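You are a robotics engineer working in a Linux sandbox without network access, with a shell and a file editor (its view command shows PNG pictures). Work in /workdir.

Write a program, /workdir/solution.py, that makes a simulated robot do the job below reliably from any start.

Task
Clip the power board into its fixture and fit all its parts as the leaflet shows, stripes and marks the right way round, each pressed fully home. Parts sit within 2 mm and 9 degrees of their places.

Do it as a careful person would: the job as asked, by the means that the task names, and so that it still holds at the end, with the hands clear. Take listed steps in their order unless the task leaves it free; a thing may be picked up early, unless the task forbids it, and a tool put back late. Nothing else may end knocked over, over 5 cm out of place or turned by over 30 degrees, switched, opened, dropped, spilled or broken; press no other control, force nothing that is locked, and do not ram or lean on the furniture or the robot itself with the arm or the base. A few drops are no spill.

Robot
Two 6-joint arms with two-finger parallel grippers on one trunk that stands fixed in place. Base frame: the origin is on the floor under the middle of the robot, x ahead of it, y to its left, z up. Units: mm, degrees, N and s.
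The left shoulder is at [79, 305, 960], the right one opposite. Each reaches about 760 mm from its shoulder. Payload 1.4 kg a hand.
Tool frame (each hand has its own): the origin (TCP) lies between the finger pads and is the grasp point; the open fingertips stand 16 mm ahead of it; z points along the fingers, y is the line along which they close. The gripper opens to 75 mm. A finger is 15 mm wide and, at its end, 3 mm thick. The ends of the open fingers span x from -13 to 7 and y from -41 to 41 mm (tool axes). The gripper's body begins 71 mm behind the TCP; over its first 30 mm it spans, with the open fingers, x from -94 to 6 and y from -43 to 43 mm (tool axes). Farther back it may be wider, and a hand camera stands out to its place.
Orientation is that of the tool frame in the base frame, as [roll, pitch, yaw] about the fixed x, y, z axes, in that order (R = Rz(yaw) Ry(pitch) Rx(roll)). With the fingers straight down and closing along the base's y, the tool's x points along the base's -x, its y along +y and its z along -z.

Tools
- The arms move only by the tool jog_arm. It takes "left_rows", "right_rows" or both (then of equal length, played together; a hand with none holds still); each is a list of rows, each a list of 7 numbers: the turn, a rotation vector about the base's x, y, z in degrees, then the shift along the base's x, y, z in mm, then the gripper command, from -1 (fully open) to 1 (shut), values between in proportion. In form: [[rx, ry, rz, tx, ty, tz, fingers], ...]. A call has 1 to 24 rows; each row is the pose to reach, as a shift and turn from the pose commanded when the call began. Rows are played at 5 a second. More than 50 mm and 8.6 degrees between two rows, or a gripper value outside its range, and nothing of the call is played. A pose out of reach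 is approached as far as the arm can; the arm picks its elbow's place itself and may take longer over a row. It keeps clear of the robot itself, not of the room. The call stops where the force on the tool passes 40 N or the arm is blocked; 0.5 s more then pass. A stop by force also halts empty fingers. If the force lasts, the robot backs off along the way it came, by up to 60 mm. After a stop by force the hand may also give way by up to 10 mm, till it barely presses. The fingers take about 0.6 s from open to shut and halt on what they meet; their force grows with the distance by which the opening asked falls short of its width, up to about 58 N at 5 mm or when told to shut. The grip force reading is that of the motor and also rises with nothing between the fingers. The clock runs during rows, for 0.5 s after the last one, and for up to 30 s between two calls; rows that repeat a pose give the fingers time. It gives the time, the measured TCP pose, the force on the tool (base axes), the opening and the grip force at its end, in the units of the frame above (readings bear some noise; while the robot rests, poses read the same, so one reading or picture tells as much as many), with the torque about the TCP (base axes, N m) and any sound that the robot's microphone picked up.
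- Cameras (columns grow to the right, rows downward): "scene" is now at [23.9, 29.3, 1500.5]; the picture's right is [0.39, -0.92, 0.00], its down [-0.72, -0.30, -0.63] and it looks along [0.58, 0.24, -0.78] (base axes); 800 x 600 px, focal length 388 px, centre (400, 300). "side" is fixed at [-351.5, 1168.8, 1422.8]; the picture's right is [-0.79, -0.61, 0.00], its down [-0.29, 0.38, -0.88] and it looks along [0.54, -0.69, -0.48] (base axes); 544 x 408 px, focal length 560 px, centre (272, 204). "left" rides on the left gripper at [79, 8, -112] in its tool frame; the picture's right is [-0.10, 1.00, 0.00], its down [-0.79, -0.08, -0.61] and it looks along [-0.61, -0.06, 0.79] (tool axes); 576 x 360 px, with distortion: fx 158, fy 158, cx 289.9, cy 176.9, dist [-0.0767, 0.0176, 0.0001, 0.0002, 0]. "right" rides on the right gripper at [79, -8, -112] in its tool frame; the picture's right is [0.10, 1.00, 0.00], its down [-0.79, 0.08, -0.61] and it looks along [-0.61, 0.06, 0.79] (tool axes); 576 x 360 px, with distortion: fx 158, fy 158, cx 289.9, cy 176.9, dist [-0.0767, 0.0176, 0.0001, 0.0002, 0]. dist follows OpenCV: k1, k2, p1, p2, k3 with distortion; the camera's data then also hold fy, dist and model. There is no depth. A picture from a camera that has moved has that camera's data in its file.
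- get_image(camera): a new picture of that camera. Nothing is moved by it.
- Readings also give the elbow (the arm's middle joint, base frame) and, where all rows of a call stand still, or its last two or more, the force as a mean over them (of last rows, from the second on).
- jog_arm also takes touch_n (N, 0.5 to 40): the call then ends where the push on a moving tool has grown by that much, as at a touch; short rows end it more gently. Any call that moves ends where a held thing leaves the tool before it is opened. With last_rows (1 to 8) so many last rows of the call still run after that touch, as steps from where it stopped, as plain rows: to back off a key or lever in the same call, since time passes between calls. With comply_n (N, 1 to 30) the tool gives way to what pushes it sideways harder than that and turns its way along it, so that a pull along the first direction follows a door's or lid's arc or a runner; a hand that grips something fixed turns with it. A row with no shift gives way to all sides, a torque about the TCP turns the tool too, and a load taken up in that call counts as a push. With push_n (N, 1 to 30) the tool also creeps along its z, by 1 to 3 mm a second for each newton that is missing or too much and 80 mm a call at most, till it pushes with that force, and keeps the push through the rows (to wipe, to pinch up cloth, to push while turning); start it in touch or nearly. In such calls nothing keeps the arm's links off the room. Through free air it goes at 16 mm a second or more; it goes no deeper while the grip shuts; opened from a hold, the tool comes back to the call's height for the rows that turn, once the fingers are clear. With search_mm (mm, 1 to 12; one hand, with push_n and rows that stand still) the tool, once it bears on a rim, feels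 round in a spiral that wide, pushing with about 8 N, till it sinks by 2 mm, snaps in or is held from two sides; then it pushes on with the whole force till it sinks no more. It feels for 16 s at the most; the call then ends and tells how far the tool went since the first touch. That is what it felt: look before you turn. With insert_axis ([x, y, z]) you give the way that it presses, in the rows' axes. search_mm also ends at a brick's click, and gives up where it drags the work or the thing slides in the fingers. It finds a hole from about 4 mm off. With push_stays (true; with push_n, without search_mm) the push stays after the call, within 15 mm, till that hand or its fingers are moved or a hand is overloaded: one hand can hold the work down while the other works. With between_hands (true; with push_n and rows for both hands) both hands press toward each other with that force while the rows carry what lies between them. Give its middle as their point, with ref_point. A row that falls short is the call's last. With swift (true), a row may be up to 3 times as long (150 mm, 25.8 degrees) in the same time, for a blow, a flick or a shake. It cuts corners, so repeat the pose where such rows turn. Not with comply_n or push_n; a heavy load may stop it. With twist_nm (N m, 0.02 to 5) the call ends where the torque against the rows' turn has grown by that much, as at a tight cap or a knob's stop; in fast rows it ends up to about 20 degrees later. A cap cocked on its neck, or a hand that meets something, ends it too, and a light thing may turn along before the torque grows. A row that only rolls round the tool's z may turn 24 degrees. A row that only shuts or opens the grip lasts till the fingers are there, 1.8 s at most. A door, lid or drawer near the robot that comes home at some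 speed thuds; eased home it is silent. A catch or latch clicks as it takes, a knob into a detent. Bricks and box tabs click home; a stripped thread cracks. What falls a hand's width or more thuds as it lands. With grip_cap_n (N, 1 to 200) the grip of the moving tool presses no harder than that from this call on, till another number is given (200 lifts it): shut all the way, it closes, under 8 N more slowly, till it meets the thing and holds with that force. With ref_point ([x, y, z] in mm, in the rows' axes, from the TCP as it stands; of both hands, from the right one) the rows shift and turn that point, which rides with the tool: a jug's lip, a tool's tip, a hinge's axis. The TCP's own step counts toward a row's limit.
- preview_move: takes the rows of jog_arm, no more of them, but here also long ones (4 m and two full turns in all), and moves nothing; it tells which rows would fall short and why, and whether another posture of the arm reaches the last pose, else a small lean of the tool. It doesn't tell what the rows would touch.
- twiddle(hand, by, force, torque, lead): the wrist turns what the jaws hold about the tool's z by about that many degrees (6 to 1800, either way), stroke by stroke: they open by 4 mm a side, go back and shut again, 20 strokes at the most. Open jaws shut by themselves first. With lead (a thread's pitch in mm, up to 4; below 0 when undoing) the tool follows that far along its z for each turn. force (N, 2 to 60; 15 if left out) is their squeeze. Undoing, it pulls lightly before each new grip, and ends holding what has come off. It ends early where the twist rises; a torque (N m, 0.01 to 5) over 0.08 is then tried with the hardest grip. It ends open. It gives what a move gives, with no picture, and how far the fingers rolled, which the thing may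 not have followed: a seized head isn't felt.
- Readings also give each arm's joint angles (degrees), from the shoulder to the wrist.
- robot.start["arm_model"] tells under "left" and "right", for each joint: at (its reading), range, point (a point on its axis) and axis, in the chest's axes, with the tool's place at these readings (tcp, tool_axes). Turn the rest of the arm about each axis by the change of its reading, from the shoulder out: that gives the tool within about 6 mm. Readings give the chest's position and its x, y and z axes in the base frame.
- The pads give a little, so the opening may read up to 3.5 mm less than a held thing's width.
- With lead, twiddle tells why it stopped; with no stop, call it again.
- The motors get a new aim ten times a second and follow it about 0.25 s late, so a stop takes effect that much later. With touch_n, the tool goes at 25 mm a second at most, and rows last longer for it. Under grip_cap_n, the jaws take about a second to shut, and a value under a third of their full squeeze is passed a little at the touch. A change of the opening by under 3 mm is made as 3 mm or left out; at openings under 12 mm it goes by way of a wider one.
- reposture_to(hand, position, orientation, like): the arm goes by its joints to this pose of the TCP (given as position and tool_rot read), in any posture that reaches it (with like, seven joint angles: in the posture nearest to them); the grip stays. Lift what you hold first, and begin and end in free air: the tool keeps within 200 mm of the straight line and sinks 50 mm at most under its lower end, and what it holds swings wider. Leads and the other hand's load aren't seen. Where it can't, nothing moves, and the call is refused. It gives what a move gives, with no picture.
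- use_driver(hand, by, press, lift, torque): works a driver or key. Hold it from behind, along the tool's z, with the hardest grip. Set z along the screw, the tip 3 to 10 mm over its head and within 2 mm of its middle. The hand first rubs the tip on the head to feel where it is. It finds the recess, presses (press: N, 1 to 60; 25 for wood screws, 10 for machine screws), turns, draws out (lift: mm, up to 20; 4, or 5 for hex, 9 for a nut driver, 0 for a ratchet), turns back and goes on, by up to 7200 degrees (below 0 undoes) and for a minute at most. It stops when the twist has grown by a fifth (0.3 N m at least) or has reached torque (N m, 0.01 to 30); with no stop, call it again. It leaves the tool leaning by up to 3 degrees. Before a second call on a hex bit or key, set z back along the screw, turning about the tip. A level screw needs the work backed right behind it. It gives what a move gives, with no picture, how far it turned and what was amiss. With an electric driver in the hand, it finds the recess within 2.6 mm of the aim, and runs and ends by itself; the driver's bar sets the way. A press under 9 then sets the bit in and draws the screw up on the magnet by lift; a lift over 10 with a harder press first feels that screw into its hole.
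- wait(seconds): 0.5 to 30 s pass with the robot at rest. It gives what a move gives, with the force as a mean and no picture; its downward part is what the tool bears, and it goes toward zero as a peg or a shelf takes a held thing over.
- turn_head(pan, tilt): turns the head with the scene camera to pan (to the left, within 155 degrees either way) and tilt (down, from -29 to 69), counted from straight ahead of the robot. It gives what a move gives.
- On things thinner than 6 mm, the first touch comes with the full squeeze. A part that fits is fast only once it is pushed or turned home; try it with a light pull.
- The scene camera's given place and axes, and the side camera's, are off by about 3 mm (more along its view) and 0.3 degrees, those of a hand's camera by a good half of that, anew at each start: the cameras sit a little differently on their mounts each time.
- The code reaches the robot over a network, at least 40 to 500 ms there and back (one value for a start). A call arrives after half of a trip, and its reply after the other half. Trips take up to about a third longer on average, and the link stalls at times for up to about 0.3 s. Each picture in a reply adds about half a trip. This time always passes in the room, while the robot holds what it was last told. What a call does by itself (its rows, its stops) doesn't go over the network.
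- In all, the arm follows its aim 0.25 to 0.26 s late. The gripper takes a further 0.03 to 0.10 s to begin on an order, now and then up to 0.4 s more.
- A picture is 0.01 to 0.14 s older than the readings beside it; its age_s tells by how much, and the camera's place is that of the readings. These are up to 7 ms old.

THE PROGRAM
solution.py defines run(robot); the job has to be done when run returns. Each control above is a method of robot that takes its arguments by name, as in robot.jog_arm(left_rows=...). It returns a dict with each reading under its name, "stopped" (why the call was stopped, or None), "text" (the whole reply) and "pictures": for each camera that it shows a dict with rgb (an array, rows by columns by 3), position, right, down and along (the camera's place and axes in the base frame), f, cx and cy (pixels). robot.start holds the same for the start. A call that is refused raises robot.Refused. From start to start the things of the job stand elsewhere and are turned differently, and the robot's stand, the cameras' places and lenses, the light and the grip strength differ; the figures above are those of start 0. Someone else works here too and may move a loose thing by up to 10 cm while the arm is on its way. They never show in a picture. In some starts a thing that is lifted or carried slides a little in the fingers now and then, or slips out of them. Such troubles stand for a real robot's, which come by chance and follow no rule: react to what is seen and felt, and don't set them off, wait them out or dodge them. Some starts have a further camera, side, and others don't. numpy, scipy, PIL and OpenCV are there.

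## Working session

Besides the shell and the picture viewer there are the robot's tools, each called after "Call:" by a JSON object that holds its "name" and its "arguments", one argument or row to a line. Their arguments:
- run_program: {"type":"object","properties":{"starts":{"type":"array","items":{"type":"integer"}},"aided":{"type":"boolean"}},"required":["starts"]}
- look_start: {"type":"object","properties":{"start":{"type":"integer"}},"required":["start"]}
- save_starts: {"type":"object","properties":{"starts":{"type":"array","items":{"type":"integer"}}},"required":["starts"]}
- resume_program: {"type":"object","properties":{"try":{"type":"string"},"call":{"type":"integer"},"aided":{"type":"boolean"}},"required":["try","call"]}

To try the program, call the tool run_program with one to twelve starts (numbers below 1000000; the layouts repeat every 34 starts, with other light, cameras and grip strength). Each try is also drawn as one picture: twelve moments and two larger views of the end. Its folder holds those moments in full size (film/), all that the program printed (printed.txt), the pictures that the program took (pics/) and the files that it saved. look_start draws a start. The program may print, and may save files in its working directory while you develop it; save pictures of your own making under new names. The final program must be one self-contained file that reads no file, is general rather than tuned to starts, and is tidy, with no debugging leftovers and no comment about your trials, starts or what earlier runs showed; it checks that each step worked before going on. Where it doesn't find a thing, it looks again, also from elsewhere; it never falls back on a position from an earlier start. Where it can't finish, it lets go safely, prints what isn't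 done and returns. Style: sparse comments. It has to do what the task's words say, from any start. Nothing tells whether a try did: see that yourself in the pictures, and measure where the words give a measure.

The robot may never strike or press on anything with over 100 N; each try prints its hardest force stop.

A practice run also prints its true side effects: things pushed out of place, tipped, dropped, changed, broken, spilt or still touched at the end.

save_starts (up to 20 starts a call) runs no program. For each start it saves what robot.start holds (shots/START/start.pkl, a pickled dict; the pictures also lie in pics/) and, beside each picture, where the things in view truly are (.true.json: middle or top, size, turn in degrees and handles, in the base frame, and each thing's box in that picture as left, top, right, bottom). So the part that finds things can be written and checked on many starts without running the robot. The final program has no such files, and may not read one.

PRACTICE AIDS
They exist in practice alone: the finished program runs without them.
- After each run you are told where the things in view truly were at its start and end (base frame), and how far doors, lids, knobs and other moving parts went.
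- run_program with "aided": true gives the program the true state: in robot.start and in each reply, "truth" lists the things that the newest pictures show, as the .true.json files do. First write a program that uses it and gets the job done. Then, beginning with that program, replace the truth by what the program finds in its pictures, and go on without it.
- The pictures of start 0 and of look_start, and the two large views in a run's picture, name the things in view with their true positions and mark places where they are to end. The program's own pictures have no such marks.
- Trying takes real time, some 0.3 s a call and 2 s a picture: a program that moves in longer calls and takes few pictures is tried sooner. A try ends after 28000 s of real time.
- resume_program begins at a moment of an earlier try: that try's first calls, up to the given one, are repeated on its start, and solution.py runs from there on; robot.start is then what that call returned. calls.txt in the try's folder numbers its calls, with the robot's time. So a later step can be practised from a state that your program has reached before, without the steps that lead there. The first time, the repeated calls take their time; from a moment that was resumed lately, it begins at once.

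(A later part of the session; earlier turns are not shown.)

```bash
cd /workdir && cat src/c_vision.py
```

```text
# ---------------------------------------------------------------- seeing: draw a model, compare it with a picture

def blur(img, sigma):
    return cv2.GaussianBlur(img, (0, 0), sigma).reshape(img.shape)


def grow(mask, n):
    return cv2.dilate(mask.astype(np.uint8), cv2.getStructuringElement(cv2.MORPH_ELLIPSE, (2 * n + 1,) * 2)) > 0


def fill_in(img, known, sigma=1.5):
    """Spreads the known pixels of a picture over the rest."""
    w = known.astype(np.float32)[..., None]
    total, weight = 1e-6 * (img * w).sum((0, 1)) / max(w.sum(), 1), 1e-6
    for s, share in ((sigma, 1.0), (3 * sigma, 0.003)):
        total, weight = total + share * blur(img * w, s), weight + share * blur(w, s)
    return np.where(w > 0, img, total / weight).astype(np.float32)


class Lens:
    def __init__(self, data):
        self.f, self.centre = data["f"], np.array([data["cx"], data["cy"]]) - 0.5
        self.dist = list(data.get("dist", [0.0] * 5))
        self.height, self.width = data["rgb"].shape[:2]
        self.softness = 1.0
        grid = np.stack(np.meshgrid(np.arange(-1, self.width + 1), np.arange(-1, self.height + 1)), -1).astype(float)
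        xy = (grid - self.centre) / self.f
        for _ in range(25 if any(self.dist) else 0):
            xy += 0.7 * (grid - self.pixels(xy)) / self.f
        self.slopes = xy.astype(np.float32)

    def pixels(self, xy):
        k1, k2, p1, p2 = self.dist[:4]
        x, y = xy[..., 0], xy[..., 1]
        r2 = x * x + y * y
        scale = 1 + r2 * (k1 + k2 * r2) + 2 * (p1 * y + p2 * x)
        return np.stack([x * scale + p2 * r2, y * scale + p1 * r2], -1) * self.f + self.centre

    def project(self, P):
        return self.pixels(np.clip(P[..., :2] / np.maximum(P[..., 2:], 1.0), -4, 4))

    def rays(self, box, fine=1):
        u0, v0, u1, v1 = box
        xy = self.slopes[v0:v1 + 2, u0:u1 + 2]
        if fine > 1:
            xy = cv2.resize(xy, None, fx=fine, fy=fine, interpolation=cv2.INTER_LINEAR)
        xy = xy[fine:-fine, fine:-fine]
        return np.dstack([xy, np.ones(xy.shape[:2], np.float32)])

    def window(self, T, solid, pad):
        """The pixels that a solid may cover, with its frame T given in the camera's."""
        P = apply(T, solid.corners)
        if P[:, 2].max() < 5:
            return 0, 0, 0, 0
        if solid.half.max() > 15:
            P = (P[:, None, None] + (P[None, :, None] - P[:, None, None]) * np.linspace(0, 0.5, 5)[:, None]).reshape(-1, 3)
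        uv = self.project(P)
        size = (self.width, self.height)
        lo, hi = np.clip(np.floor(uv.min(0)) - pad, 0, size), np.clip(np.ceil(uv.max(0)) + pad + 1, 0, size)
        return int(lo[0]), int(lo[1]), int(hi[0]), int(hi[1])


@dataclass
class Picture:
    lens: Lens
    rgb: np.ndarray
    camera: np.ndarray
    others: list = field(default_factory=list)

    def project(self, P):
        return self.lens.project(apply(inv(self.camera), P))

    def ray(self, u, v):
        at = np.full((1, 1, 2), (u + 1, v + 1), np.float32)
        return self.camera[:3, :3] @ [*cv2.remap(self.lens.slopes, at, None, cv2.INTER_LINEAR, borderMode=cv2.BORDER_REPLICATE)[0, 0], 1]

    def on_plane(self, uv, point, normal):
        d, eye = self.ray(*uv), self.camera[:3, 3]
        return eye + d * ((point - eye) @ normal) / (d @ normal)


def cast(lens, model, T, box, fine=1):
    """Depth, paint and normal for each ray in a window; T is the model's frame in the camera's."""
    eye = inv(T)[:3, 3].astype(np.float32)
    rays = lens.rays(box, fine) @ T[:3, :3].astype(np.float32)
    D = np.ascontiguousarray(np.moveaxis(rays, 2, 0))
    D[np.abs(D) < 1e-6] = 1e-6
    depth = np.full(D.shape[1:], np.inf, np.float32)
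    which = np.zeros(D.shape[1:], np.int16)
    for k, solid in enumerate(model.solids):
        u0, v0, u1, v1 = lens.window(T, solid, 1) if depth.size > 6000 else box
        cut = np.s_[max(v0 - box[1], 0) * fine:max(v1 - box[1], 0) * fine, max(u0 - box[0], 0) * fine:max(u1 - box[0], 0) * fine]
        d, o, half = D[(slice(None),) + cut], (eye - solid.centre).astype(np.float32), solid.half.astype(np.float32)
        enter, leave = np.float32(1), depth[cut]
        for plane in solid.planes.astype(np.float32):
            toward = np.tensordot(plane[:3], d, 1) + np.float32(1e-12)
            t = -(plane[:3] @ eye + plane[3]) / toward
            enter, leave = np.where(toward < 0, np.maximum(enter, t), enter), np.where(toward > 0, np.minimum(leave, t), leave)
        for a in range(3) if solid.axis is None else (solid.axis,):
            mid, reach = -o[a] / d[a], half[a] / np.abs(d[a])
            enter, leave = np.maximum(enter, mid - reach), np.minimum(leave, mid + reach)
        if solid.axis is not None:
            a, b = (solid.axis + 1) % 3, (solid.axis + 2) % 3
            dd = d[a] * d[a] + d[b] * d[b]
            mid = -(o[a] * d[a] + o[b] * d[b]) / dd
            reach = np.sqrt(np.maximum(half[a] ** 2 * dd - (o[a] * d[b] - o[b] * d[a]) ** 2, 0)) / dd
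            enter, leave = np.maximum(enter, mid - reach), np.minimum(leave, mid + reach)
        hit = enter < leave
        depth[cut][hit], which[cut][hit] = enter[hit], k
    return depth, which, rays, eye


class Drawing:
    """A model as a camera would see it, split into layers of one paint and one direction each."""

    def __init__(self, lens, model, T, box, fine=2):
        depth, which, rays, eye = cast(lens, model, T, box, fine)
        h, w = depth.shape[0] // fine, depth.shape[1] // fine
        v, u = np.nonzero(np.isfinite(depth))
        k, t = which[v, u], depth[v, u]
        P = eye + rays[v, u] * t[:, None]
        centres, halves, axes, paints = (np.array([getattr(s, n) for s in model.solids], float)[k]
                                         for n in ("centre", "half", "axis", "paint"))
        rel = P - centres
        face = np.argmax(np.abs(rel) - halves, 1)
        N = np.eye(3)[face] * np.sign(rel)
        along = np.arange(3) == axes[:, None]
        curved = along.any(1) & (((np.abs(rel) - halves) * along).sum(1) < -0.01)
        N[curved] = (rel / halves * ~along)[curved]
        for n, solid in enumerate(model.solids):
            if len(solid.planes):
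                N[k == n] = solid.planes[np.argmax(P[k == n] @ solid.planes[:, :3].T + solid.planes[:, 3], 1), :3]
        paints = paints.astype(int)
        if model.marks:
            model.marks(P, N, paints)
        cell = (v // fine) * w + u // fine
        cells, groups, shares = np.repeat(cell, 3), (6 * paints[:, None] + 2 * np.arange(3) + (N < 0)).ravel(), (N * N).ravel()
        used = shares > 1e-3
        cells, groups, shares = cells[used], groups[used], shares[used]
        if model.ink is not None:
            top = (paints == PAINT["resist"]) & (N[:, 2] > 0.9)
            col, row = (P[top, 0] + 100) / INK_STEP, (65 - P[top, 1]) / INK_STEP
            ink = model.ink[np.clip(row.astype(int), 0, model.ink.shape[0] - 1), np.clip(col.astype(int), 0, model.ink.shape[1] - 1)]
            cells, groups, shares = np.r_[cells, cell[top]], np.r_[groups, np.full(len(ink), 6 * PAINT["ink"] + 4)], np.r_[shares, ink]
        present = np.bincount(groups, minlength=1) > 0
        self.groups = np.flatnonzero(present)
        n = max(len(self.groups), 1)
        self.layers = np.zeros((h, w, n), np.float32)
        np.add.at(self.layers.ravel(), cells * n + (np.cumsum(present) - 1)[groups], (shares / fine ** 2).astype(np.float32))
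        count = np.bincount(cell, minlength=h * w).reshape(h, w)
        self.cover = (count / fine ** 2).astype(np.float32)
        self.depth = (np.bincount(cell, t, h * w).reshape(h, w) / np.maximum(count, 1)).astype(np.float32)

    def colours(self, up, ground):
        """Expected colour of each layer, lit from above (up, in the model's frame); bare alloy mirrors the ground."""
        facing = up[self.groups % 6 // 2] * (1 - 2 * (self.groups % 2))
        mirror = (0.8 * (self.groups // 6 == PAINT["alloy"]) * np.clip(1 - 1.5 * facing, 0, 1))[:, None]
        return (COLOURS[self.groups // 6] * (0.68 + 0.32 * facing)[:, None] * (1 - mirror) + 0.85 * mirror * ground).astype(np.float32)


def nearest(picture, box):
    """Depth of the other things in a window."""
    u0, v0, u1, v1 = box
    depth = np.full((v1 - v0, u1 - u0), np.inf, np.float32)
    for model, T in picture.others:
        T = inv(picture.camera) @ T
        a0, b0, a1, b1 = picture.lens.window(T, model.box, 1)
        a0, b0, a1, b1 = max(a0, u0), max(b0, v0), min(a1, u1), min(b1, v1)
        if a0 < a1 and b0 < b1:
            cut = np.s_[b0 - v0:b1 - v0, a0 - u0:a1 - u0]
            depth[cut] = np.minimum(depth[cut], cast(picture.lens, model, T, (a0, b0, a1, b1))[0])
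    return depth


def band(img, weight, scale, wide):
    """What is left of a picture between a fine and a wide blur, from the pixels that count."""
    def mean(s):
        return blur(img * weight, s) / (blur(weight, s) + 1e-4)
    return (mean(scale) if scale > 0.3 else img) - mean(wide)


HUES = (1.6 * np.eye(3) - 0.3).astype(np.float32)


def slope(img, axis):
    return cv2.Sobel(img, -1, 1 - axis, axis, ksize=1, scale=0.5).reshape(img.shape)


class Comparison:
    """A drawing laid over a picture, with its colours adapted to the light."""

    def __init__(self, picture, model, T, scale, fine=2):
        self.lens, self.T = picture.lens, inv(picture.camera) @ T
        self.box = u0, v0, u1, v1 = self.lens.window(self.T, model.box, int(6 + 4 * scale))
        self.count, self.cut = 0, np.s_[v0:v1, u0:u1]
        if u1 - u0 < 8 or v1 - v0 < 8:
            return
        drawing = Drawing(self.lens, model, self.T, self.box, fine)
        inside = drawing.cover > 0
        if inside.sum() < 10:
            return
        self.seen = seen = picture.rgb[self.cut].astype(np.float32)
        depth = fill_in(drawing.depth[..., None], inside)[..., 0]
        free = ~grow(nearest(picture, self.box) < np.where(inside, depth, np.inf), 1 + int(scale > 1))
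        soft = self.lens.softness
        ground = fill_in(seen, free & ~grow(inside, int(round(1 + soft + 1.5 * scale))), 1.5 + scale)
        layers, cover = blur(drawing.layers, soft), blur(drawing.cover, soft)[..., None]
        behind = ground * (1 - cover)
        region = free & (cover[..., 0] > 0.02)
        self.visible = (free & inside).sum() / inside.sum()
        if region.sum() < 10:
            return
        A, b, usual = layers[region], (seen - behind)[region], drawing.colours(T[2, :3], ground[region].mean(0))
        guess = A @ usual
        usual *= np.clip((guess * b).sum() / (guess * guess).sum(), 0.5, 1.7)
        tie = (25 / LEEWAY[drawing.groups // 6]) ** 2 + (0.02 + 0.7 * scale ** 2) * (A * A).sum(0)
        self.tints = np.linalg.solve(A.T @ A + np.diag(tie), A.T @ b + tie[:, None] * usual).astype(np.float32)
        sheen = 0.6 * (self.tints - usual) * np.isin(drawing.groups // 6, SHINY)[:, None]
        own, plain, sheen = np.split(np.tensordot(layers, np.c_[self.tints, usual, sheen], 1), 3, 2)
        self.drawn, self.expected, self.likely = behind + own, behind + plain, behind + plain + sheen
        self.free, self.region, self.ground, self.groups = free, region, ground, drawing.groups

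        weight, wide = free.astype(np.float32)[..., None], 2.2 + 2 * scale
        self.target, source = band(seen @ HUES, weight, scale, wide), band(self.drawn @ HUES, weight, scale, wide)
        gx, gy = (band((slope(own, k) - ground * slope(cover, k)) @ HUES, weight, scale, wide) for k in (0, 1))
        strength = (gx * gx + gy * gy).sum(2)
        use = grow(inside, int(2 + scale)) & ~grow(~free, 1)
        use[:2], use[-2:], use[:, :2], use[:, -2:] = False, False, False, False
        self.use, self.weight, self.wide = use, weight, wide
        self.trust = use * (1 - np.minimum((layers @ GLITTER[drawing.groups // 6]) ** 2, 0.87))
        if scale > 1.5:
            use = use & (np.add(*np.indices(use.shape)) % 2 == 0) & (np.arange(u1 - u0) % int(scale) == 0)
        if use.sum() > 3000:
            use = use & (strength > np.partition(strength[use], -3000)[-3000])
        v, u = np.nonzero(use)
        self.count = len(u)
        self.points = apply(inv(self.T), self.lens.rays(self.box)[v, u] * depth[v, u, None])
        self.source, self.slope = source[v, u], np.stack([gx[v, u], gy[v, u]], -1)
        self.shares, self.axis = self.trust[v, u], model.axis
        if self.axis is not None:
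            stripe, pins = (drawing.layers @ (drawing.groups // 6 == PAINT[paint]) for paint in ("white", "metal"))
            border = grow(stripe > 0, 1 + int(scale)) & grow(drawing.cover - stripe - pins > 0.1, 1 + int(scale)) & inside
            self.spinning = (border | grow(pins > 0, 1) & ~grow(drawing.cover - pins > 0.1, 1) | (pins > 0))[v, u] & (self.axis == 2)

    def places(self, T):
        """Where the drawn points go as the model moves; on a round thing, only stripe and pins follow the spin."""
        P = self.points
        if self.axis is not None:
            P = np.where(self.spinning[:, None], P, P @ about(self.axis, untwist(inv(self.T) @ T)[3 + self.axis]))
        return self.lens.project(apply(T, P))

    def sample(self, T):
        uv = (self.places(T) - self.box[:2]).astype(np.float32)
        return cv2.remap(self.target, uv[None, :, 0], uv[None, :, 1], cv2.INTER_CUBIC, borderMode=cv2.BORDER_REPLICATE)[0]

    def refine(self, prior, information, rounds=5):
        """Moves the model to fit; prior is its expected frame in the camera's."""
        T = self.T
        base, steps = self.places(T), np.r_[[0.05] * 3, [0.001] * 3]
        flow = np.stack([self.places(T @ twist(d)) - base for d in np.diag(steps)], -1) / steps
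        J = np.einsum("ncu,nup->ncp", self.slope, flow)
        contrast = (self.slope ** 2).sum((1, 2))
        level = 0.5 * np.percentile(contrast, 80) + 4
        for _ in range(rounds):
            r = self.sample(T) - self.source
            miss = (r * r).sum(1)
            w = self.shares / (contrast + level) / (1 + miss / (2.5 * np.median(miss) + 0.3 * contrast + 10))
            w *= min(1.0, 600 / len(w)) ** 0.5 / 0.6
            Jw = (J * w[:, None, None]).reshape(-1, 6)
            H = Jw.T @ J.reshape(-1, 6)
            step = -np.linalg.solve(H + information, Jw.T @ r.ravel() + information @ untwist(inv(prior) @ T))
            T = T @ twist(step)
        return T, H

    def verdict(self):
        """How well the edges match, how much they explain, and how much better than bare ground the colours do."""
        seen, drawn, likely = (band(img @ HUES, self.weight, 0.7, self.wide) for img in (self.seen, self.drawn, self.likely))
        ab, aa, bb = (((a * b).sum(2) * self.trust).sum() for a, b in ((seen, drawn), (seen, seen), (drawn, drawn)))
        self.gains = self.trust * sum((2 * squash(seen) * squash(img) - squash(img) ** 2).sum(2) for img in (drawn, likely)) / 2
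        seen, expected, ground = (shades(blur(img, 1)) for img in (self.seen, self.expected, self.ground))
        miss, *bare = ((((a - b) ** 2).sum(2) * self.trust)[self.region].sum() for a, b in ((seen, expected), (seen, ground), (expected, ground)))
        return ab / math.sqrt(aa * bb + 1e-6), self.gains.sum(), 1 - (miss + 1) / (max(bare) + 1)


@dataclass
class Estimate:
    T: np.ndarray
    cov: np.ndarray
    match: float = 0.0
    gain: float = 0.0
    presence: float = 0.0
    last: Comparison = None


def fit(picture, model, T, cov, scales=(1.5, 0.7, 0, 0), start=None):
    """The pose of a model that best explains a picture, given a pose T that is known with covariance cov."""
    information, prior = np.linalg.inv(cov), inv(picture.camera) @ T
    result = Estimate(T if start is None else start, cov)
    for scale in scales:
        comparison = Comparison(picture, model, result.T, scale, 1 if scale > 1 else 2)
        if comparison.count < 12:
            return Estimate(T, cov)
        found, H = comparison.refine(prior, information)
        result = Estimate(picture.camera @ found, np.linalg.inv(H + information))
    return Estimate(result.T, result.cov, *comparison.verdict(), comparison)


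def squash(img):
    return img / np.sqrt((img * img).sum(2, keepdims=True) + 150)


def shades(rgb):
    """Two channels of hue, which light and shadow leave alone, and a weak one of brightness."""
    r, g, b = np.moveaxis(np.asarray(rgb, np.float32), -1, 0)
    total = np.maximum(r + g + b, 0) + 45
    return np.stack([230 * (r - g) / total, 135 * (r + g - 2 * b) / total, 32 * np.log(total)], -1)


def correlate(img, template):
    return cv2.matchTemplate(img, template.astype(np.float32), cv2.TM_CCORR)


class Search:
    """Tries many poses of a thing around one place in a picture."""

    def __init__(self, picture, place, size, reach, normal=UP):
        self.picture, self.lens, self.normal = picture, picture.lens, normal
        centre = apply(inv(picture.camera), place)
        self.box = u0, v0, u1, v1 = self.lens.window(pose(None, centre), Solid("black", *[size + reach] * 2, min(size / 3, 15)), 6)
        self.usable = min(u1 - u0, v1 - v0) > 16
        if not self.usable:
            return
        per_mm = self.lens.f / centre[2]
        self.scale = np.clip(min(0.05 * size, 4) * per_mm, 0.4, 4)
        self.reach = int(reach * per_mm) + 1
        self.seen = seen = picture.rgb[v0:v1, u0:u1].astype(np.float32)
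        free = ~grow(nearest(picture, self.box) < centre[2] + size / 2, 1)
        self.ground = np.median(seen[free] if free.any() else seen.reshape(-1, 3), 0)
        self.light = np.clip(self.ground.sum() / 280, 0.6, 1.2)
        free = free.astype(np.float32)[..., None]
        self.wide = 2.2 + 2 * self.scale
        self.pad = int(size * per_mm)
        self.target = np.pad(squash(band(shades(seen), free, self.scale, self.wide)) * free, [[self.pad], [self.pad], [0]])
        self.free = np.pad(free[..., 0], self.pad)

    def gains(self, drawing, up, cut):
        drawn = drawing.layers @ drawing.colours(up, self.ground / self.light) * self.light + (1 - drawing.cover[..., None]) * self.ground
        drawn = shades(blur(drawn, self.lens.softness))
        template = squash(blur(drawn, self.scale) - blur(drawn, self.wide))
        template *= (grow(drawing.cover > 0, 2) * (1 - np.minimum(blur(drawing.layers @ GLITTER[drawing.groups // 6], 1.5), 0.8)))[..., None]
        return 2 * correlate(self.target[cut], template) - 0.8 * correlate(self.free[cut], (template * template).sum(2))

    def score(self, model, T):
        """How much of the picture the model explains near T, and the pose shifted along the plane to where it does."""
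        C = inv(self.picture.camera) @ T
        box = u0, v0, u1, v1 = self.lens.window(C, model.box, int(self.wide))
        corner, size = np.array([u0 - self.box[0], v0 - self.box[1]]) + self.pad, np.array([u1 - u0, v1 - v0])
        lo, hi = np.maximum(corner - self.reach, 0), np.minimum(corner + size + self.reach, self.free.shape[::-1])
        cut = np.s_[lo[1]:hi[1], lo[0]:hi[0]]
        if size.min() < 6 or (hi - lo < size).any():
            return -1e9, T
        drawing = Drawing(self.lens, model, C, box, 1)
        if not len(drawing.groups):
            return -1e9, T
        _, best, _, spot = cv2.minMaxLoc(self.gains(drawing, T[2, :3], cut))
        middle = apply(T, model.middle)
        uv = self.picture.project(middle) + spot + lo - corner
        return best, shifted(T, self.picture.on_plane(uv, middle, self.normal) - middle)

    def climb(self, model, gain, T, axes):
        """Turns a pose about some of the world's axes as long as that helps."""
        for step in rad((12, 12, 6)):
            for axis in axes:
                tries = [self.score(model, turned(T, about(axis, a), apply(T, model.middle))) for a in (-step, step)]
                gain, T = max([(gain, T)] + tries, key=lambda g: g[0])
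        return gain, T

    def best(self, model, poses, keep, least=0):
        """The best poses that differ from each other."""
        found = []
        for gain, T in sorted((self.score(model, T) for T in poses) if self.usable else [], key=lambda g: -g[0]):
            if gain > least and len(found) < keep and all(angle(T, other) > 35 for _, other in found):
                found.append((gain, T))
        return found


def unlike(seen, colour):
    """From 0 where shades are those of a colour in light, shadow or glare, to 1 where they are far from it."""
    least = np.float32(1)
    for light, glare in itertools.product((0.3, 0.45, 0.65, 0.9, 1.25), (0, 15, 45)):
        tone = shades(light * colour + glare)
        least = np.minimum(least, ((seen - tone) ** 2).sum(-1) / (17 + 0.25 * norm(tone[:2])) ** 2 + glare / 120)
    return least


class Sieve(Search):
    """A search for small parts, which also counts the area that has their colours rather than the ground's."""

    def __init__(self, picture, place, reach, flats, on_table):
        super().__init__(picture, place, 30, reach)
        if not self.usable:
            return
        self.hues, self.known = shades(blur(self.seen, 0.8)), {}
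        rays, eye = self.lens.rays(self.box) @ picture.camera[:3, :3].T, picture.camera[:3, 3]
        spots = eye + rays * (place[2] - eye[2]) / np.minimum(rays[..., 2:], -0.01)
        bare = on_table(spots.reshape(-1, 3)).reshape(rays.shape[:2]) & ~grow(np.isfinite(nearest(picture, self.box)), 3)
        self.strange = unlike(self.hues, COLOURS[PAINT["table"]]) * bare
        around = shades(cv2.medianBlur(self.seen.astype(np.uint8), 2 * min(int(1.35 * self.pad), 100) + 1))
        self.strange = np.minimum(self.strange, ((self.hues - around) ** 2).sum(2) / 13 ** 2)
        for model, T in flats:
            for paint in {solid.paint for solid in model.solids if solid.half.max() > 5}:
                piece = Model([solid for solid in model.solids if solid.paint == paint])
                cover = grow(np.isfinite(nearest(replace(picture, others=[(piece, T)]), self.box)), self.pad // 4)
                self.strange[cover] = np.minimum(self.strange[cover], unlike(self.hues[cover], COLOURS[paint]))

    def evidence(self, paint):
        if paint not in self.known:
            favour = 0.6 * self.strange if paint == PAINT["chrome"] else self.strange - unlike(self.hues, COLOURS[paint])
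            self.known[paint] = np.pad(favour.clip(-0.15 if paint in SHINY else -1), self.pad) * self.free
        return self.known[paint]

    def gains(self, drawing, up, cut):
        total, ring = 0.5 * super().gains(drawing, up, cut), grow(drawing.cover > 0, 5) & ~grow(drawing.cover > 0, 1)
        for paint in np.unique(drawing.groups // 6):
            layer = drawing.layers[..., drawing.groups // 6 == paint].sum(2)
            if (share := layer.sum() / drawing.cover.sum()) > 0.04:
                total += correlate(self.evidence(paint)[cut], layer)
            if share > 0.3:
                total -= correlate(self.evidence(paint)[cut].clip(0), share * ring)
        return total


def lying(rests, place, level, step=20):
    """Poses of a thing at rest on a level."""
    return [pose(rz(yaw), [*place[:2], level]) @ rest for rest in rests for yaw in rad(np.arange(0, 360, step))]
```

```bash
cd /workdir && cat src/f_cell.py
```

```text
# ---------------------------------------------------------------- the bench: looking and moving about

SURE, TRUSTED = 60, 0.2
WINDOWS = np.array([0.0, 1.0, 0.0])


def convincing(found, least):
    return found.match + min(found.presence, 0.8) / 2 > least + 0.3 and found.presence > 0.2 and found.gain > 600 * (least - 0.55)


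class View:
    """A picture from a hand's camera, good until something moves."""

    def __init__(self, bench, arm):
        self.bench, self.arm, self.shot = bench, arm, bench.rig.picture(arm.hand)

    def picture(self, thing=None):
        return Picture(self.shot.lens, self.shot.rgb, self.arm.tool @ self.arm.seat, self.bench.in_the_way(thing, self.arm))

    def expect(self, thing, T):
        """How the errors shift a thing against the camera, and how unsure that makes its place in the picture."""
        arm, belief = self.arm, self.bench.belief
        camera = adjoint(inv(arm.seat)) @ arm.effect() + belief.effect(arm, np.eye(6), 18)
        H = thing.effect() - adjoint(inv(T) @ arm.tool @ arm.seat) @ camera
        middle = thing.model.middle
        sight = apply(inv(T) @ arm.tool @ arm.seat, (0, 0, 0)) - middle
        size = thing.model.box.half.max()
        noise = spread(0.15, 0.08 + 8 / size, pose(None, middle))
        noise[:3, :3] += np.outer(sight, sight) * (thing.kind.vague / size) ** 2
        return H, H @ belief.cov @ H.T + noise

    def measure(self, thing, start=None):
        picture, T, model = self.picture(thing), thing.world, thing.model
        cov, size = self.expect(thing, T)[1], model.box.half.max()
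        points, root = np.r_[[model.middle], model.box.corners], np.linalg.cholesky(cov)
        moves = np.array([picture.project(apply(T @ twist(d), points)) - picture.project(apply(T, points)) for d in root.T])
        doubt, starts = np.median(np.sqrt((moves ** 2).sum((0, 2)))), [start]
        scales = [s for s in (4, 2.5, 1.5, 0.8) if s < doubt and s < 0.12 * size] + [0, 0]
        if start is None and doubt > 0.8 + 1.2 * scales[0]:
            sight = thing.middle - self.arm.eye
            search = Search(picture, thing.middle, norm(model.box.half), min(2.5 * doubt * norm(sight) / picture.lens.f, 60), sight)
            turns, depths = (-0.1, 0, 0.1) if size > 90 else (0,), (-0.12, 0, 0.15) if size > 90 and doubt > 12 else (0,)
            for _, found in search.best(model, [shifted(T @ pose(rz(a)), d * sight) for a in turns for d in depths], 1):
                J, off = moves[:, 0], picture.project(apply(found, model.middle)) - picture.project(thing.middle)
                starts += [found if size > 90 else T @ twist(root @ J @ np.linalg.solve(J.T @ J + 0.1 * np.eye(2), off))] * int(norm(off) > 1.5)
        return max((fit(picture, model, T, cov, scales, start) for start in starts), key=lambda found: found.gain)

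    def accept(self, thing, found):
        H, cov = self.expect(thing, thing.world)
        self.bench.belief.update(H, cov, found.cov, untwist(inv(thing.world) @ found.T))
        thing.eyes.append(apply(inv(thing.world), self.arm.eye))

    def weigh(self, part):
        """Counts the picture for and against the other ways in which a part may be turned."""
        picture, T, loose = self.picture(part), part.world, spread(1, 4, pose(None, part.model.middle))
        cov, ways = self.expect(part, T)[1] + loose, [(np.eye(4), 0.0)] + part.rivals
        starts, fits = [self.measure(part).T], [Estimate(T, cov, gain=-np.inf)] * len(ways)
        for start in starts:
            anew = [fit(picture, part.model, T @ F, carried(cov, inv(F)), (0.7, 0, 0), start @ F) for F, _ in ways]
            fits = [max(pair, key=lambda found: found.gain) for pair in zip(fits, anew)]
            best = int(np.argmax([found.gain for found in fits]))
            if best and len(starts) < 2:
                starts.append(fits[best].T @ inv(ways[best][0]))
        scores = np.array([score + found.gain - (0 if part.holder else 30 * part.kind.oddity(found.T)) for (_, score), found in zip(ways, fits)])
        best = int(np.argmax(scores))
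        self.bench.weighed(part, ways, fits)
        if fits[best].match < 0.4:
            return
        F = ways[best][0]
        part.rivals = [(inv(F) @ way, score - scores[best]) for k, ((way, _), score) in enumerate(zip(ways, scores))
                       if k != best and score > scores[best] - SURE]
        if best:
            part.put(part.T @ F, carried(self.bench.belief.of(part) + loose, inv(F)), part.holder)

    def observe(self, thing, least=0.5):
        found = self.measure(thing)
        if seen := convincing(found, least):
            self.accept(thing, found)
        self.bench.note(self, thing, found)
        return seen

    def shows(self, part):
        """Whether a part is near and in plain sight."""
        P = apply(inv(self.arm.tool @ self.arm.seat), part.middle)
        return ((np.abs(P[:2]) < P[2] * np.array((1.4, 0.85))).all() and norm(P) < 260
                and hidden(part.model, part.world, self.arm.eye[None], self.bench.in_the_way(part, self.arm))[0] < 0.3)

    def in_place(self, part):
        """Whether a part's colours show where it is taken to be."""
        return fit(self.picture(part), part.model, part.world, spread(0.7, 1), (0.7, 0)).presence > 0.6

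    def glance(self, thing):
        """Where a big thing is by this picture alone."""
        cov = spread(2.5, 0.8, pose(None, apply(inv(thing.world), self.arm.tip)))
        found = fit(self.picture(thing), thing.model, thing.world, cov, (2.5, 1.5, 0.7, 0, 0))
        self.bench.note(self, thing, found)
        return found.T if found.match > 0.4 else thing.world

    def take_bearings(self):
        """Corrects the arm by the board, if enough of that is in sight."""
        board = self.bench.board
        P = apply(inv(self.arm.tool @ self.arm.seat) @ board.T, [(x, y, 0) for x in (-70, 0, 70) for y in (-45, 0, 45)])
        inside = (np.abs(P[:, :2]) < P[:, 2:] * (1.7, 1.1)).all(1)
        return inside.sum() > 4 and unit(self.arm.eye - board.middle)[2] > 0.35 and self.observe(board, 0.55)

    def in_hand(self, part, T, free=1.0):
        """How a part seems to sit in the camera's own hand, starting from T."""
        found = fit(self.picture(part), part.model, self.arm.tool @ T, free ** 2 * part.doubt((2.5, 0.3, 2.5), (0.5, 6, 0.5)))
        self.bench.note(self, part, found)
        return replace(found, T=inv(self.arm.tool) @ found.T)


def hidden(model, T, cameras, blockers):
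    """The share of a thing that is out of each camera's sight."""
    spots = apply(T, model.middle + CORNERS * model.box.half * 0.6)
    lines = spots[:, None] + (cameras[:, None, None] - spots[:, None]) * np.geomspace(0.05, 0.9, 12)[:, None]
    blocked = clearance(pose(None, lines.reshape(-1, 3)), np.array([(0, 0, 0, 1.5)]), blockers, 1.0) < 0
    return blocked.reshape(lines.shape[:3]).any(2).mean(1)


def paced(path, poses, room):
    """Rows along a path, slower where there is little room."""
    steps = np.maximum(norm(np.diff(poses[:, :3, 3], axis=0), axis=1), 6 * angle(poses[1:], poses[:-1]))
    rows = np.r_[0, np.cumsum(steps / np.clip(1.2 * room[1:], 10, 42) + 1e-6)]
    at = np.linspace(0, rows[-1], math.ceil(rows[-1]) + 1)[1:]
    return np.stack([np.interp(at, rows, q) for q in path.T], 1)


def parking(hand, loaded):
    """Where an arm waits; with a load, over the table."""
    s = SIDE[hand]
    return inverse(hand, pose(aim(20 * s, 10), (400, 440 * s, 850)) if loaded else pose(aim(75 * s, 10), (150, 610 * s, 1000)))


class Bench:
    """The arms among the things on the table."""

    def __init__(self, robot):
        self.rig = Rig(robot)
        self.arms, self.belief = self.rig.arms, self.rig.belief
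        self.fixture, self.board, self.clips, self.mounted = None, None, {}, False
        self.parts, self.furniture, self.leaflet, self.props = [], [], [], []
        self.unknown, self.duds, self.barren = [], [], []

    def note(self, view, thing, found):
        pass

    def weighed(self, part, ways, fits):
        pass

    def other(self, arm):
        return self.arms[OTHER[arm.hand]]

    def held(self, arm):
        return next((thing for thing in [self.board] + self.parts if thing and thing.holder is arm), None)

    def loose(self, *skip):
        return [(thing.model, thing.world) for thing in [self.board] + self.parts if thing and thing not in skip]

    def tentative(self):
        return [part for part in self.parts if part.merit <= TRUSTED]

    def clip_poses(self):
        return [(CLIP, self.fixture.T @ wing(pivot, turn)) for pivot, turn in self.clips.items()]

    def hands(self, *skip):
        return [(gripper(arm.hand, round(arm.gap)), arm.tool) for arm in self.arms.values() if arm not in skip]

    def in_the_way(self, thing, arm):
        """What may hide a thing from an arm's camera."""
        hands = self.hands(arm) + [(gripper(arm.hand, round(arm.gap), False), arm.tool)]
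        if thing is self.fixture:
            return hands + self.loose()
        return hands + self.loose(thing, self.board, *self.tentative()) + (self.clip_poses() if thing is self.board else [])

    def obstacles(self, *skip):
        bolted = [(FIXTURE, self.fixture.T)] + self.clip_poses() if self.fixture else []
        return [(PLINTH, np.eye(4))] + self.furniture + self.leaflet + self.props + self.unknown + bolted + self.loose(*skip)

    def room(self, arm, poses, alone=False):
        """Clearance of a hand and its load at some poses; alone, the other arm doesn't count."""
        load, balls, other = self.held(arm), bulk(arm.hand, round(max(arm.gap, arm.opening))), self.other(arm)
        if load:
            balls = np.r_[balls, rim(load.model, load.T)]
        obstacles = self.obstacles(load) + ([] if alone else self.hands(arm))
        room = np.minimum(clearance(poses, balls, obstacles, 40.0), height(poses, balls))
        q = arm.joints(poses)
        return np.min([room, berth(arm.hand, q) + 22] + ([] if alone else [apart(arm.hand, q, other.q)]), 0)

    def detours(self, arm, goal, chances):
        """Joint angles to pass on the way to a goal: the plain ways first, then random ones."""
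        start, end = arm.tool, arm.poses(goal)

        def via(T, h, way):
            home = unit((150, 250 * SIDE[arm.hand], 0) - T[:3, 3] * (1, 1, 0))
            return arm.joints(shifted(T, h * (UP, UP + home, 0.3 * UP - T[:3, 2], CHANCE.normal(UP - T[:3, 2]) / 2)[way]))

        for rise, fall, way in ((0, 0, 0), (40, 0, 0), (0, 40, 0), (40, 40, 0), (0, 70, 2), (70, 70, 2), (90, 90, 0), (70, 70, 1),
                                (150, 150, 0), (130, 130, 1), (130, 130, 2)):
            yield [via(T, h, way) for T, h in ((start, rise), (end, fall)) if h]
        for _ in range(chances):
            first, last = via(start, 60, 3), via(end, 60, 3)
            yield [first, CHANCE.normal(first + CHANCE.random(6) * (last - first), 0.15), last]

    def routes(self, arm, goal, chances=0):
        """Paths that lead to some joint angles over everything; the narrow ones last."""
        narrow, end = [], arm.poses(goal)[None]
        if self.room(arm, end) < min(self.room(arm, end, True), 2 if self.held(self.other(arm)) else 15):
            return
        for stops in self.detours(arm, goal, chances):
            stops = np.clip([arm.q, *stops, goal], *LIMITS.T)
            path = np.concatenate([stops[:1]] + [np.linspace(a, b, int(deg(np.abs(b - a).max()) / 2) + 5)[1:] for a, b in zip(stops, stops[1:])])
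            poses = arm.poses(path)
            room, P = self.room(arm, poses), poses[:, :3, 3]
            need = np.minimum(np.minimum(room[0] + 0.3 * norm(P - P[0], axis=1), room[-1] + 0.3 * norm(P - P[-1], axis=1)) - 2, 25)
            if (lack := (need - room).max()) <= 0:
                yield paced(path, poses, room)
            elif lack < 3:
                narrow.append((lack, paced(path, poses, room)))
        yield from (path for _, path in sorted(narrow, key=lambda entry: entry[0]))

    def passable(self, arm, goal):
        return next(self.routes(arm, goal), None) is not None

    def travel(self, arm, goal, opening=None, yielding=False):
        """Takes a hand to a pose, or to joint angles; the other arm makes way if it has to."""
        goal, other = goal if goal.ndim == 1 else arm.joints(goal), self.other(arm)
        arm.opening = arm.opening if opening is None else opening
        for last in (yielding, True):
            if arm.adrift and self.room(arm, arm.tool[None])[0] > 8:
                arm.reset()
            paths = itertools.islice(self.routes(arm, goal, 120 if last or self.held(other) else 20), 30 if last else 8)
            path = next(filter(arm.allowed, paths), None)
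            if path is not None and arm.follow([*path, goal]):
                return arm.arrive(path, goal)
            if last:
                break
            with suppress(Trouble):
                self.park(other)
        raise Trouble(f"the {arm.hand} arm has no clear way")

    def park(self, arm):
        goal = parking(arm.hand, self.held(arm))
        if np.abs(arm.q - goal).max() > 0.1:
            self.travel(arm, goal, yielding=True)

    def make_way(self, arm, place):
        """Parks the other arm if it is near a place."""
        other = self.other(arm)
        if norm((np.r_[limbs(other.hand, other.q), [other.tip]] - place)[:, :2], axis=1).min() < 190:
            self.park(other)

    def viewpoints(self, arm, place, distances, yaws, leans, rolls=(0,), offs=(12,), asides=(0,)):
        """Reachable tool poses from which the camera sees a place, clear of its own fingers."""
        radial = deg(math.atan2(place[1] - 300 * SIDE[arm.hand], place[0] - 60))
        distance, yaw, lean, roll, off, aside = (g.ravel() for g in np.meshgrid(distances, np.add(yaws, radial), leans, rolls, offs, asides))
        R, sight = aim(yaw, lean, roll), distance[:, None] * (ry(rad(-off)) @ rx(rad(aside)) @ UP)
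        poses = pose(R, place - (R @ (mount(arm.hand)[:3, 3] + sight)[..., None])[..., 0])
        return poses[(slack(arm.hand, arm.joints(poses)) > 6) & (height(poses, bulk(arm.hand, 75)) > 25)]

    def vantages(self, arm, thing):
        """Poses for a good look at a thing that adds to the last one, the best first."""
        place, T, size = thing.middle, thing.world, max(norm(thing.model.box.half) / 50, 1)
        poses = self.viewpoints(arm, place, np.array((120, 160, 210, 270)) * size ** 0.5, range(-90, 91, 30), range(-10, 56, 13),
                                offs=(0, 17), asides=(-30, 0, 30))
        cameras = apply(poses, arm.seat[:3, 3])
        far = norm(place - cameras, axis=1)
        sight = (place - cameras) / far[:, None]
        cost = far / 110 / size + 0.3 * np.abs(arm.joints(poses) - arm.q).max(1) + np.maximum(sight[:, 2] + 0.5, 0) * 3
        cost += 0.6 * np.maximum(sight @ T[:3, 2] + 0.4, 0) + sum(2 * (sight @ unit(place - apply(T, eye))) ** 2 for eye in thing.eyes[-1:])
        cost += (4 if size > 2 else 0.8) * sight[:, 2] + 2.5 * np.maximum(sight @ WINDOWS - 0.3, 0)
        uv = self.rig.lenses[arm.hand].project(apply(inv(poses @ arm.seat), apply(T, thing.model.box.corners)))
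        cost += np.maximum(np.abs(uv - self.rig.lenses[arm.hand].centre) - (230, 155), 0).max((1, 2)) / 20
        cost += 3 * hidden(thing.model, T, cameras, self.loose(thing, self.board) + self.unknown + self.leaflet)
        return poses[np.argsort(cost)]

    def face(self, arm, thing, shun=()):
        """Takes a hand's camera to a good look at a thing, keeping off some shapes; tells whether there is one."""
        poses, busy = self.vantages(arm, thing)[:200], self.held(self.other(arm)) is not None
        room = np.minimum(self.room(arm, poses, not busy), clearance(poses, bulk(arm.hand, round(arm.gap)), shun)) if len(poses) else []
        for last in (busy, True):
            for T in poses[np.greater(room, 24)][:8]:
                if self.passable(arm, arm.joints(T)):
                    self.travel(arm, T)
                    return True
            if last:
                return False
            self.park(self.other(arm))

    def seat_camera(self, arm):
        """Finds how the camera sits, and how sharp it is, from its view of the open fingers."""
        view, cov = View(self, arm), self.belief.of(arm)[18:, 18:]
        shot, model = view.shot, fingers(round(arm.gap))
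        picture = Picture(shot.lens, shot.rgb, arm.seat, [(Model([Solid("black", (-100, 30), 80, (-90, -38))]), np.eye(4))])
        J = -adjoint(arm.seat)
        cov = J @ cov @ J.T + spread(0.1, 0.03)
        found = fit(picture, model, np.eye(4), cov, (2, 1, 0, 0))
        if found.match > 0.6:
            self.belief.update(self.belief.effect(arm, J, 18), cov, found.cov, untwist(found.T))
            self.focus(Picture(shot.lens, shot.rgb, picture.camera, picture.others), model, found.T)
        return found.match > 0.6

    @staticmethod
    def focus(picture, model, T):
        def match(softness):
            picture.lens.softness = softness
            return fit(picture, model, T, spread(0.2, 0.05), (0,)).match
        picture.lens.softness = max((0.45, 0.6, 0.75, 0.9, 1.1, 1.35), key=match)

    def calibrate(self, arm):
        """Learns an arm's errors by looking at the fixture from several sides."""
        place = self.fixture.T[:3, 3]
        arm.forget()
        poses = self.viewpoints(arm, place, (240, 330), range(-75, 76, 25), (-10, 10, 30, 50), (-20, 0, 20))
        joints = arm.joints(poses[(poses[:, 2, 3] > TABLE + 120) & (self.room(arm, poses, True) > 25)])
        picks = [int(draw(3 * norm(joints - joints.mean(0), axis=1), 1)[0])]
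        while len(picks) < min(7, len(joints)):
            picks.append(int(np.argmax(norm(joints[:, None] - joints[picks], axis=2).min(1))))
        seated, seen, first = False, 0, picks[0]
        while picks:
            pick = first if first in picks else min(picks, key=lambda k: np.abs(joints[k] - arm.q).max())
            picks.remove(pick)
            self.travel(arm, joints[pick], 75)
            seated = seated or self.seat_camera(arm)
            seen += View(self, arm).observe(self.fixture, 0.65 if seen < 2 else 0.5)
            if seen < 3:
                self.belief.blur(arm, spread(2.0, 0.2))
        if seen < 4:
            raise Trouble(f"the {arm.hand} camera can't make out the fixture")
        arm.calibrated = True
```

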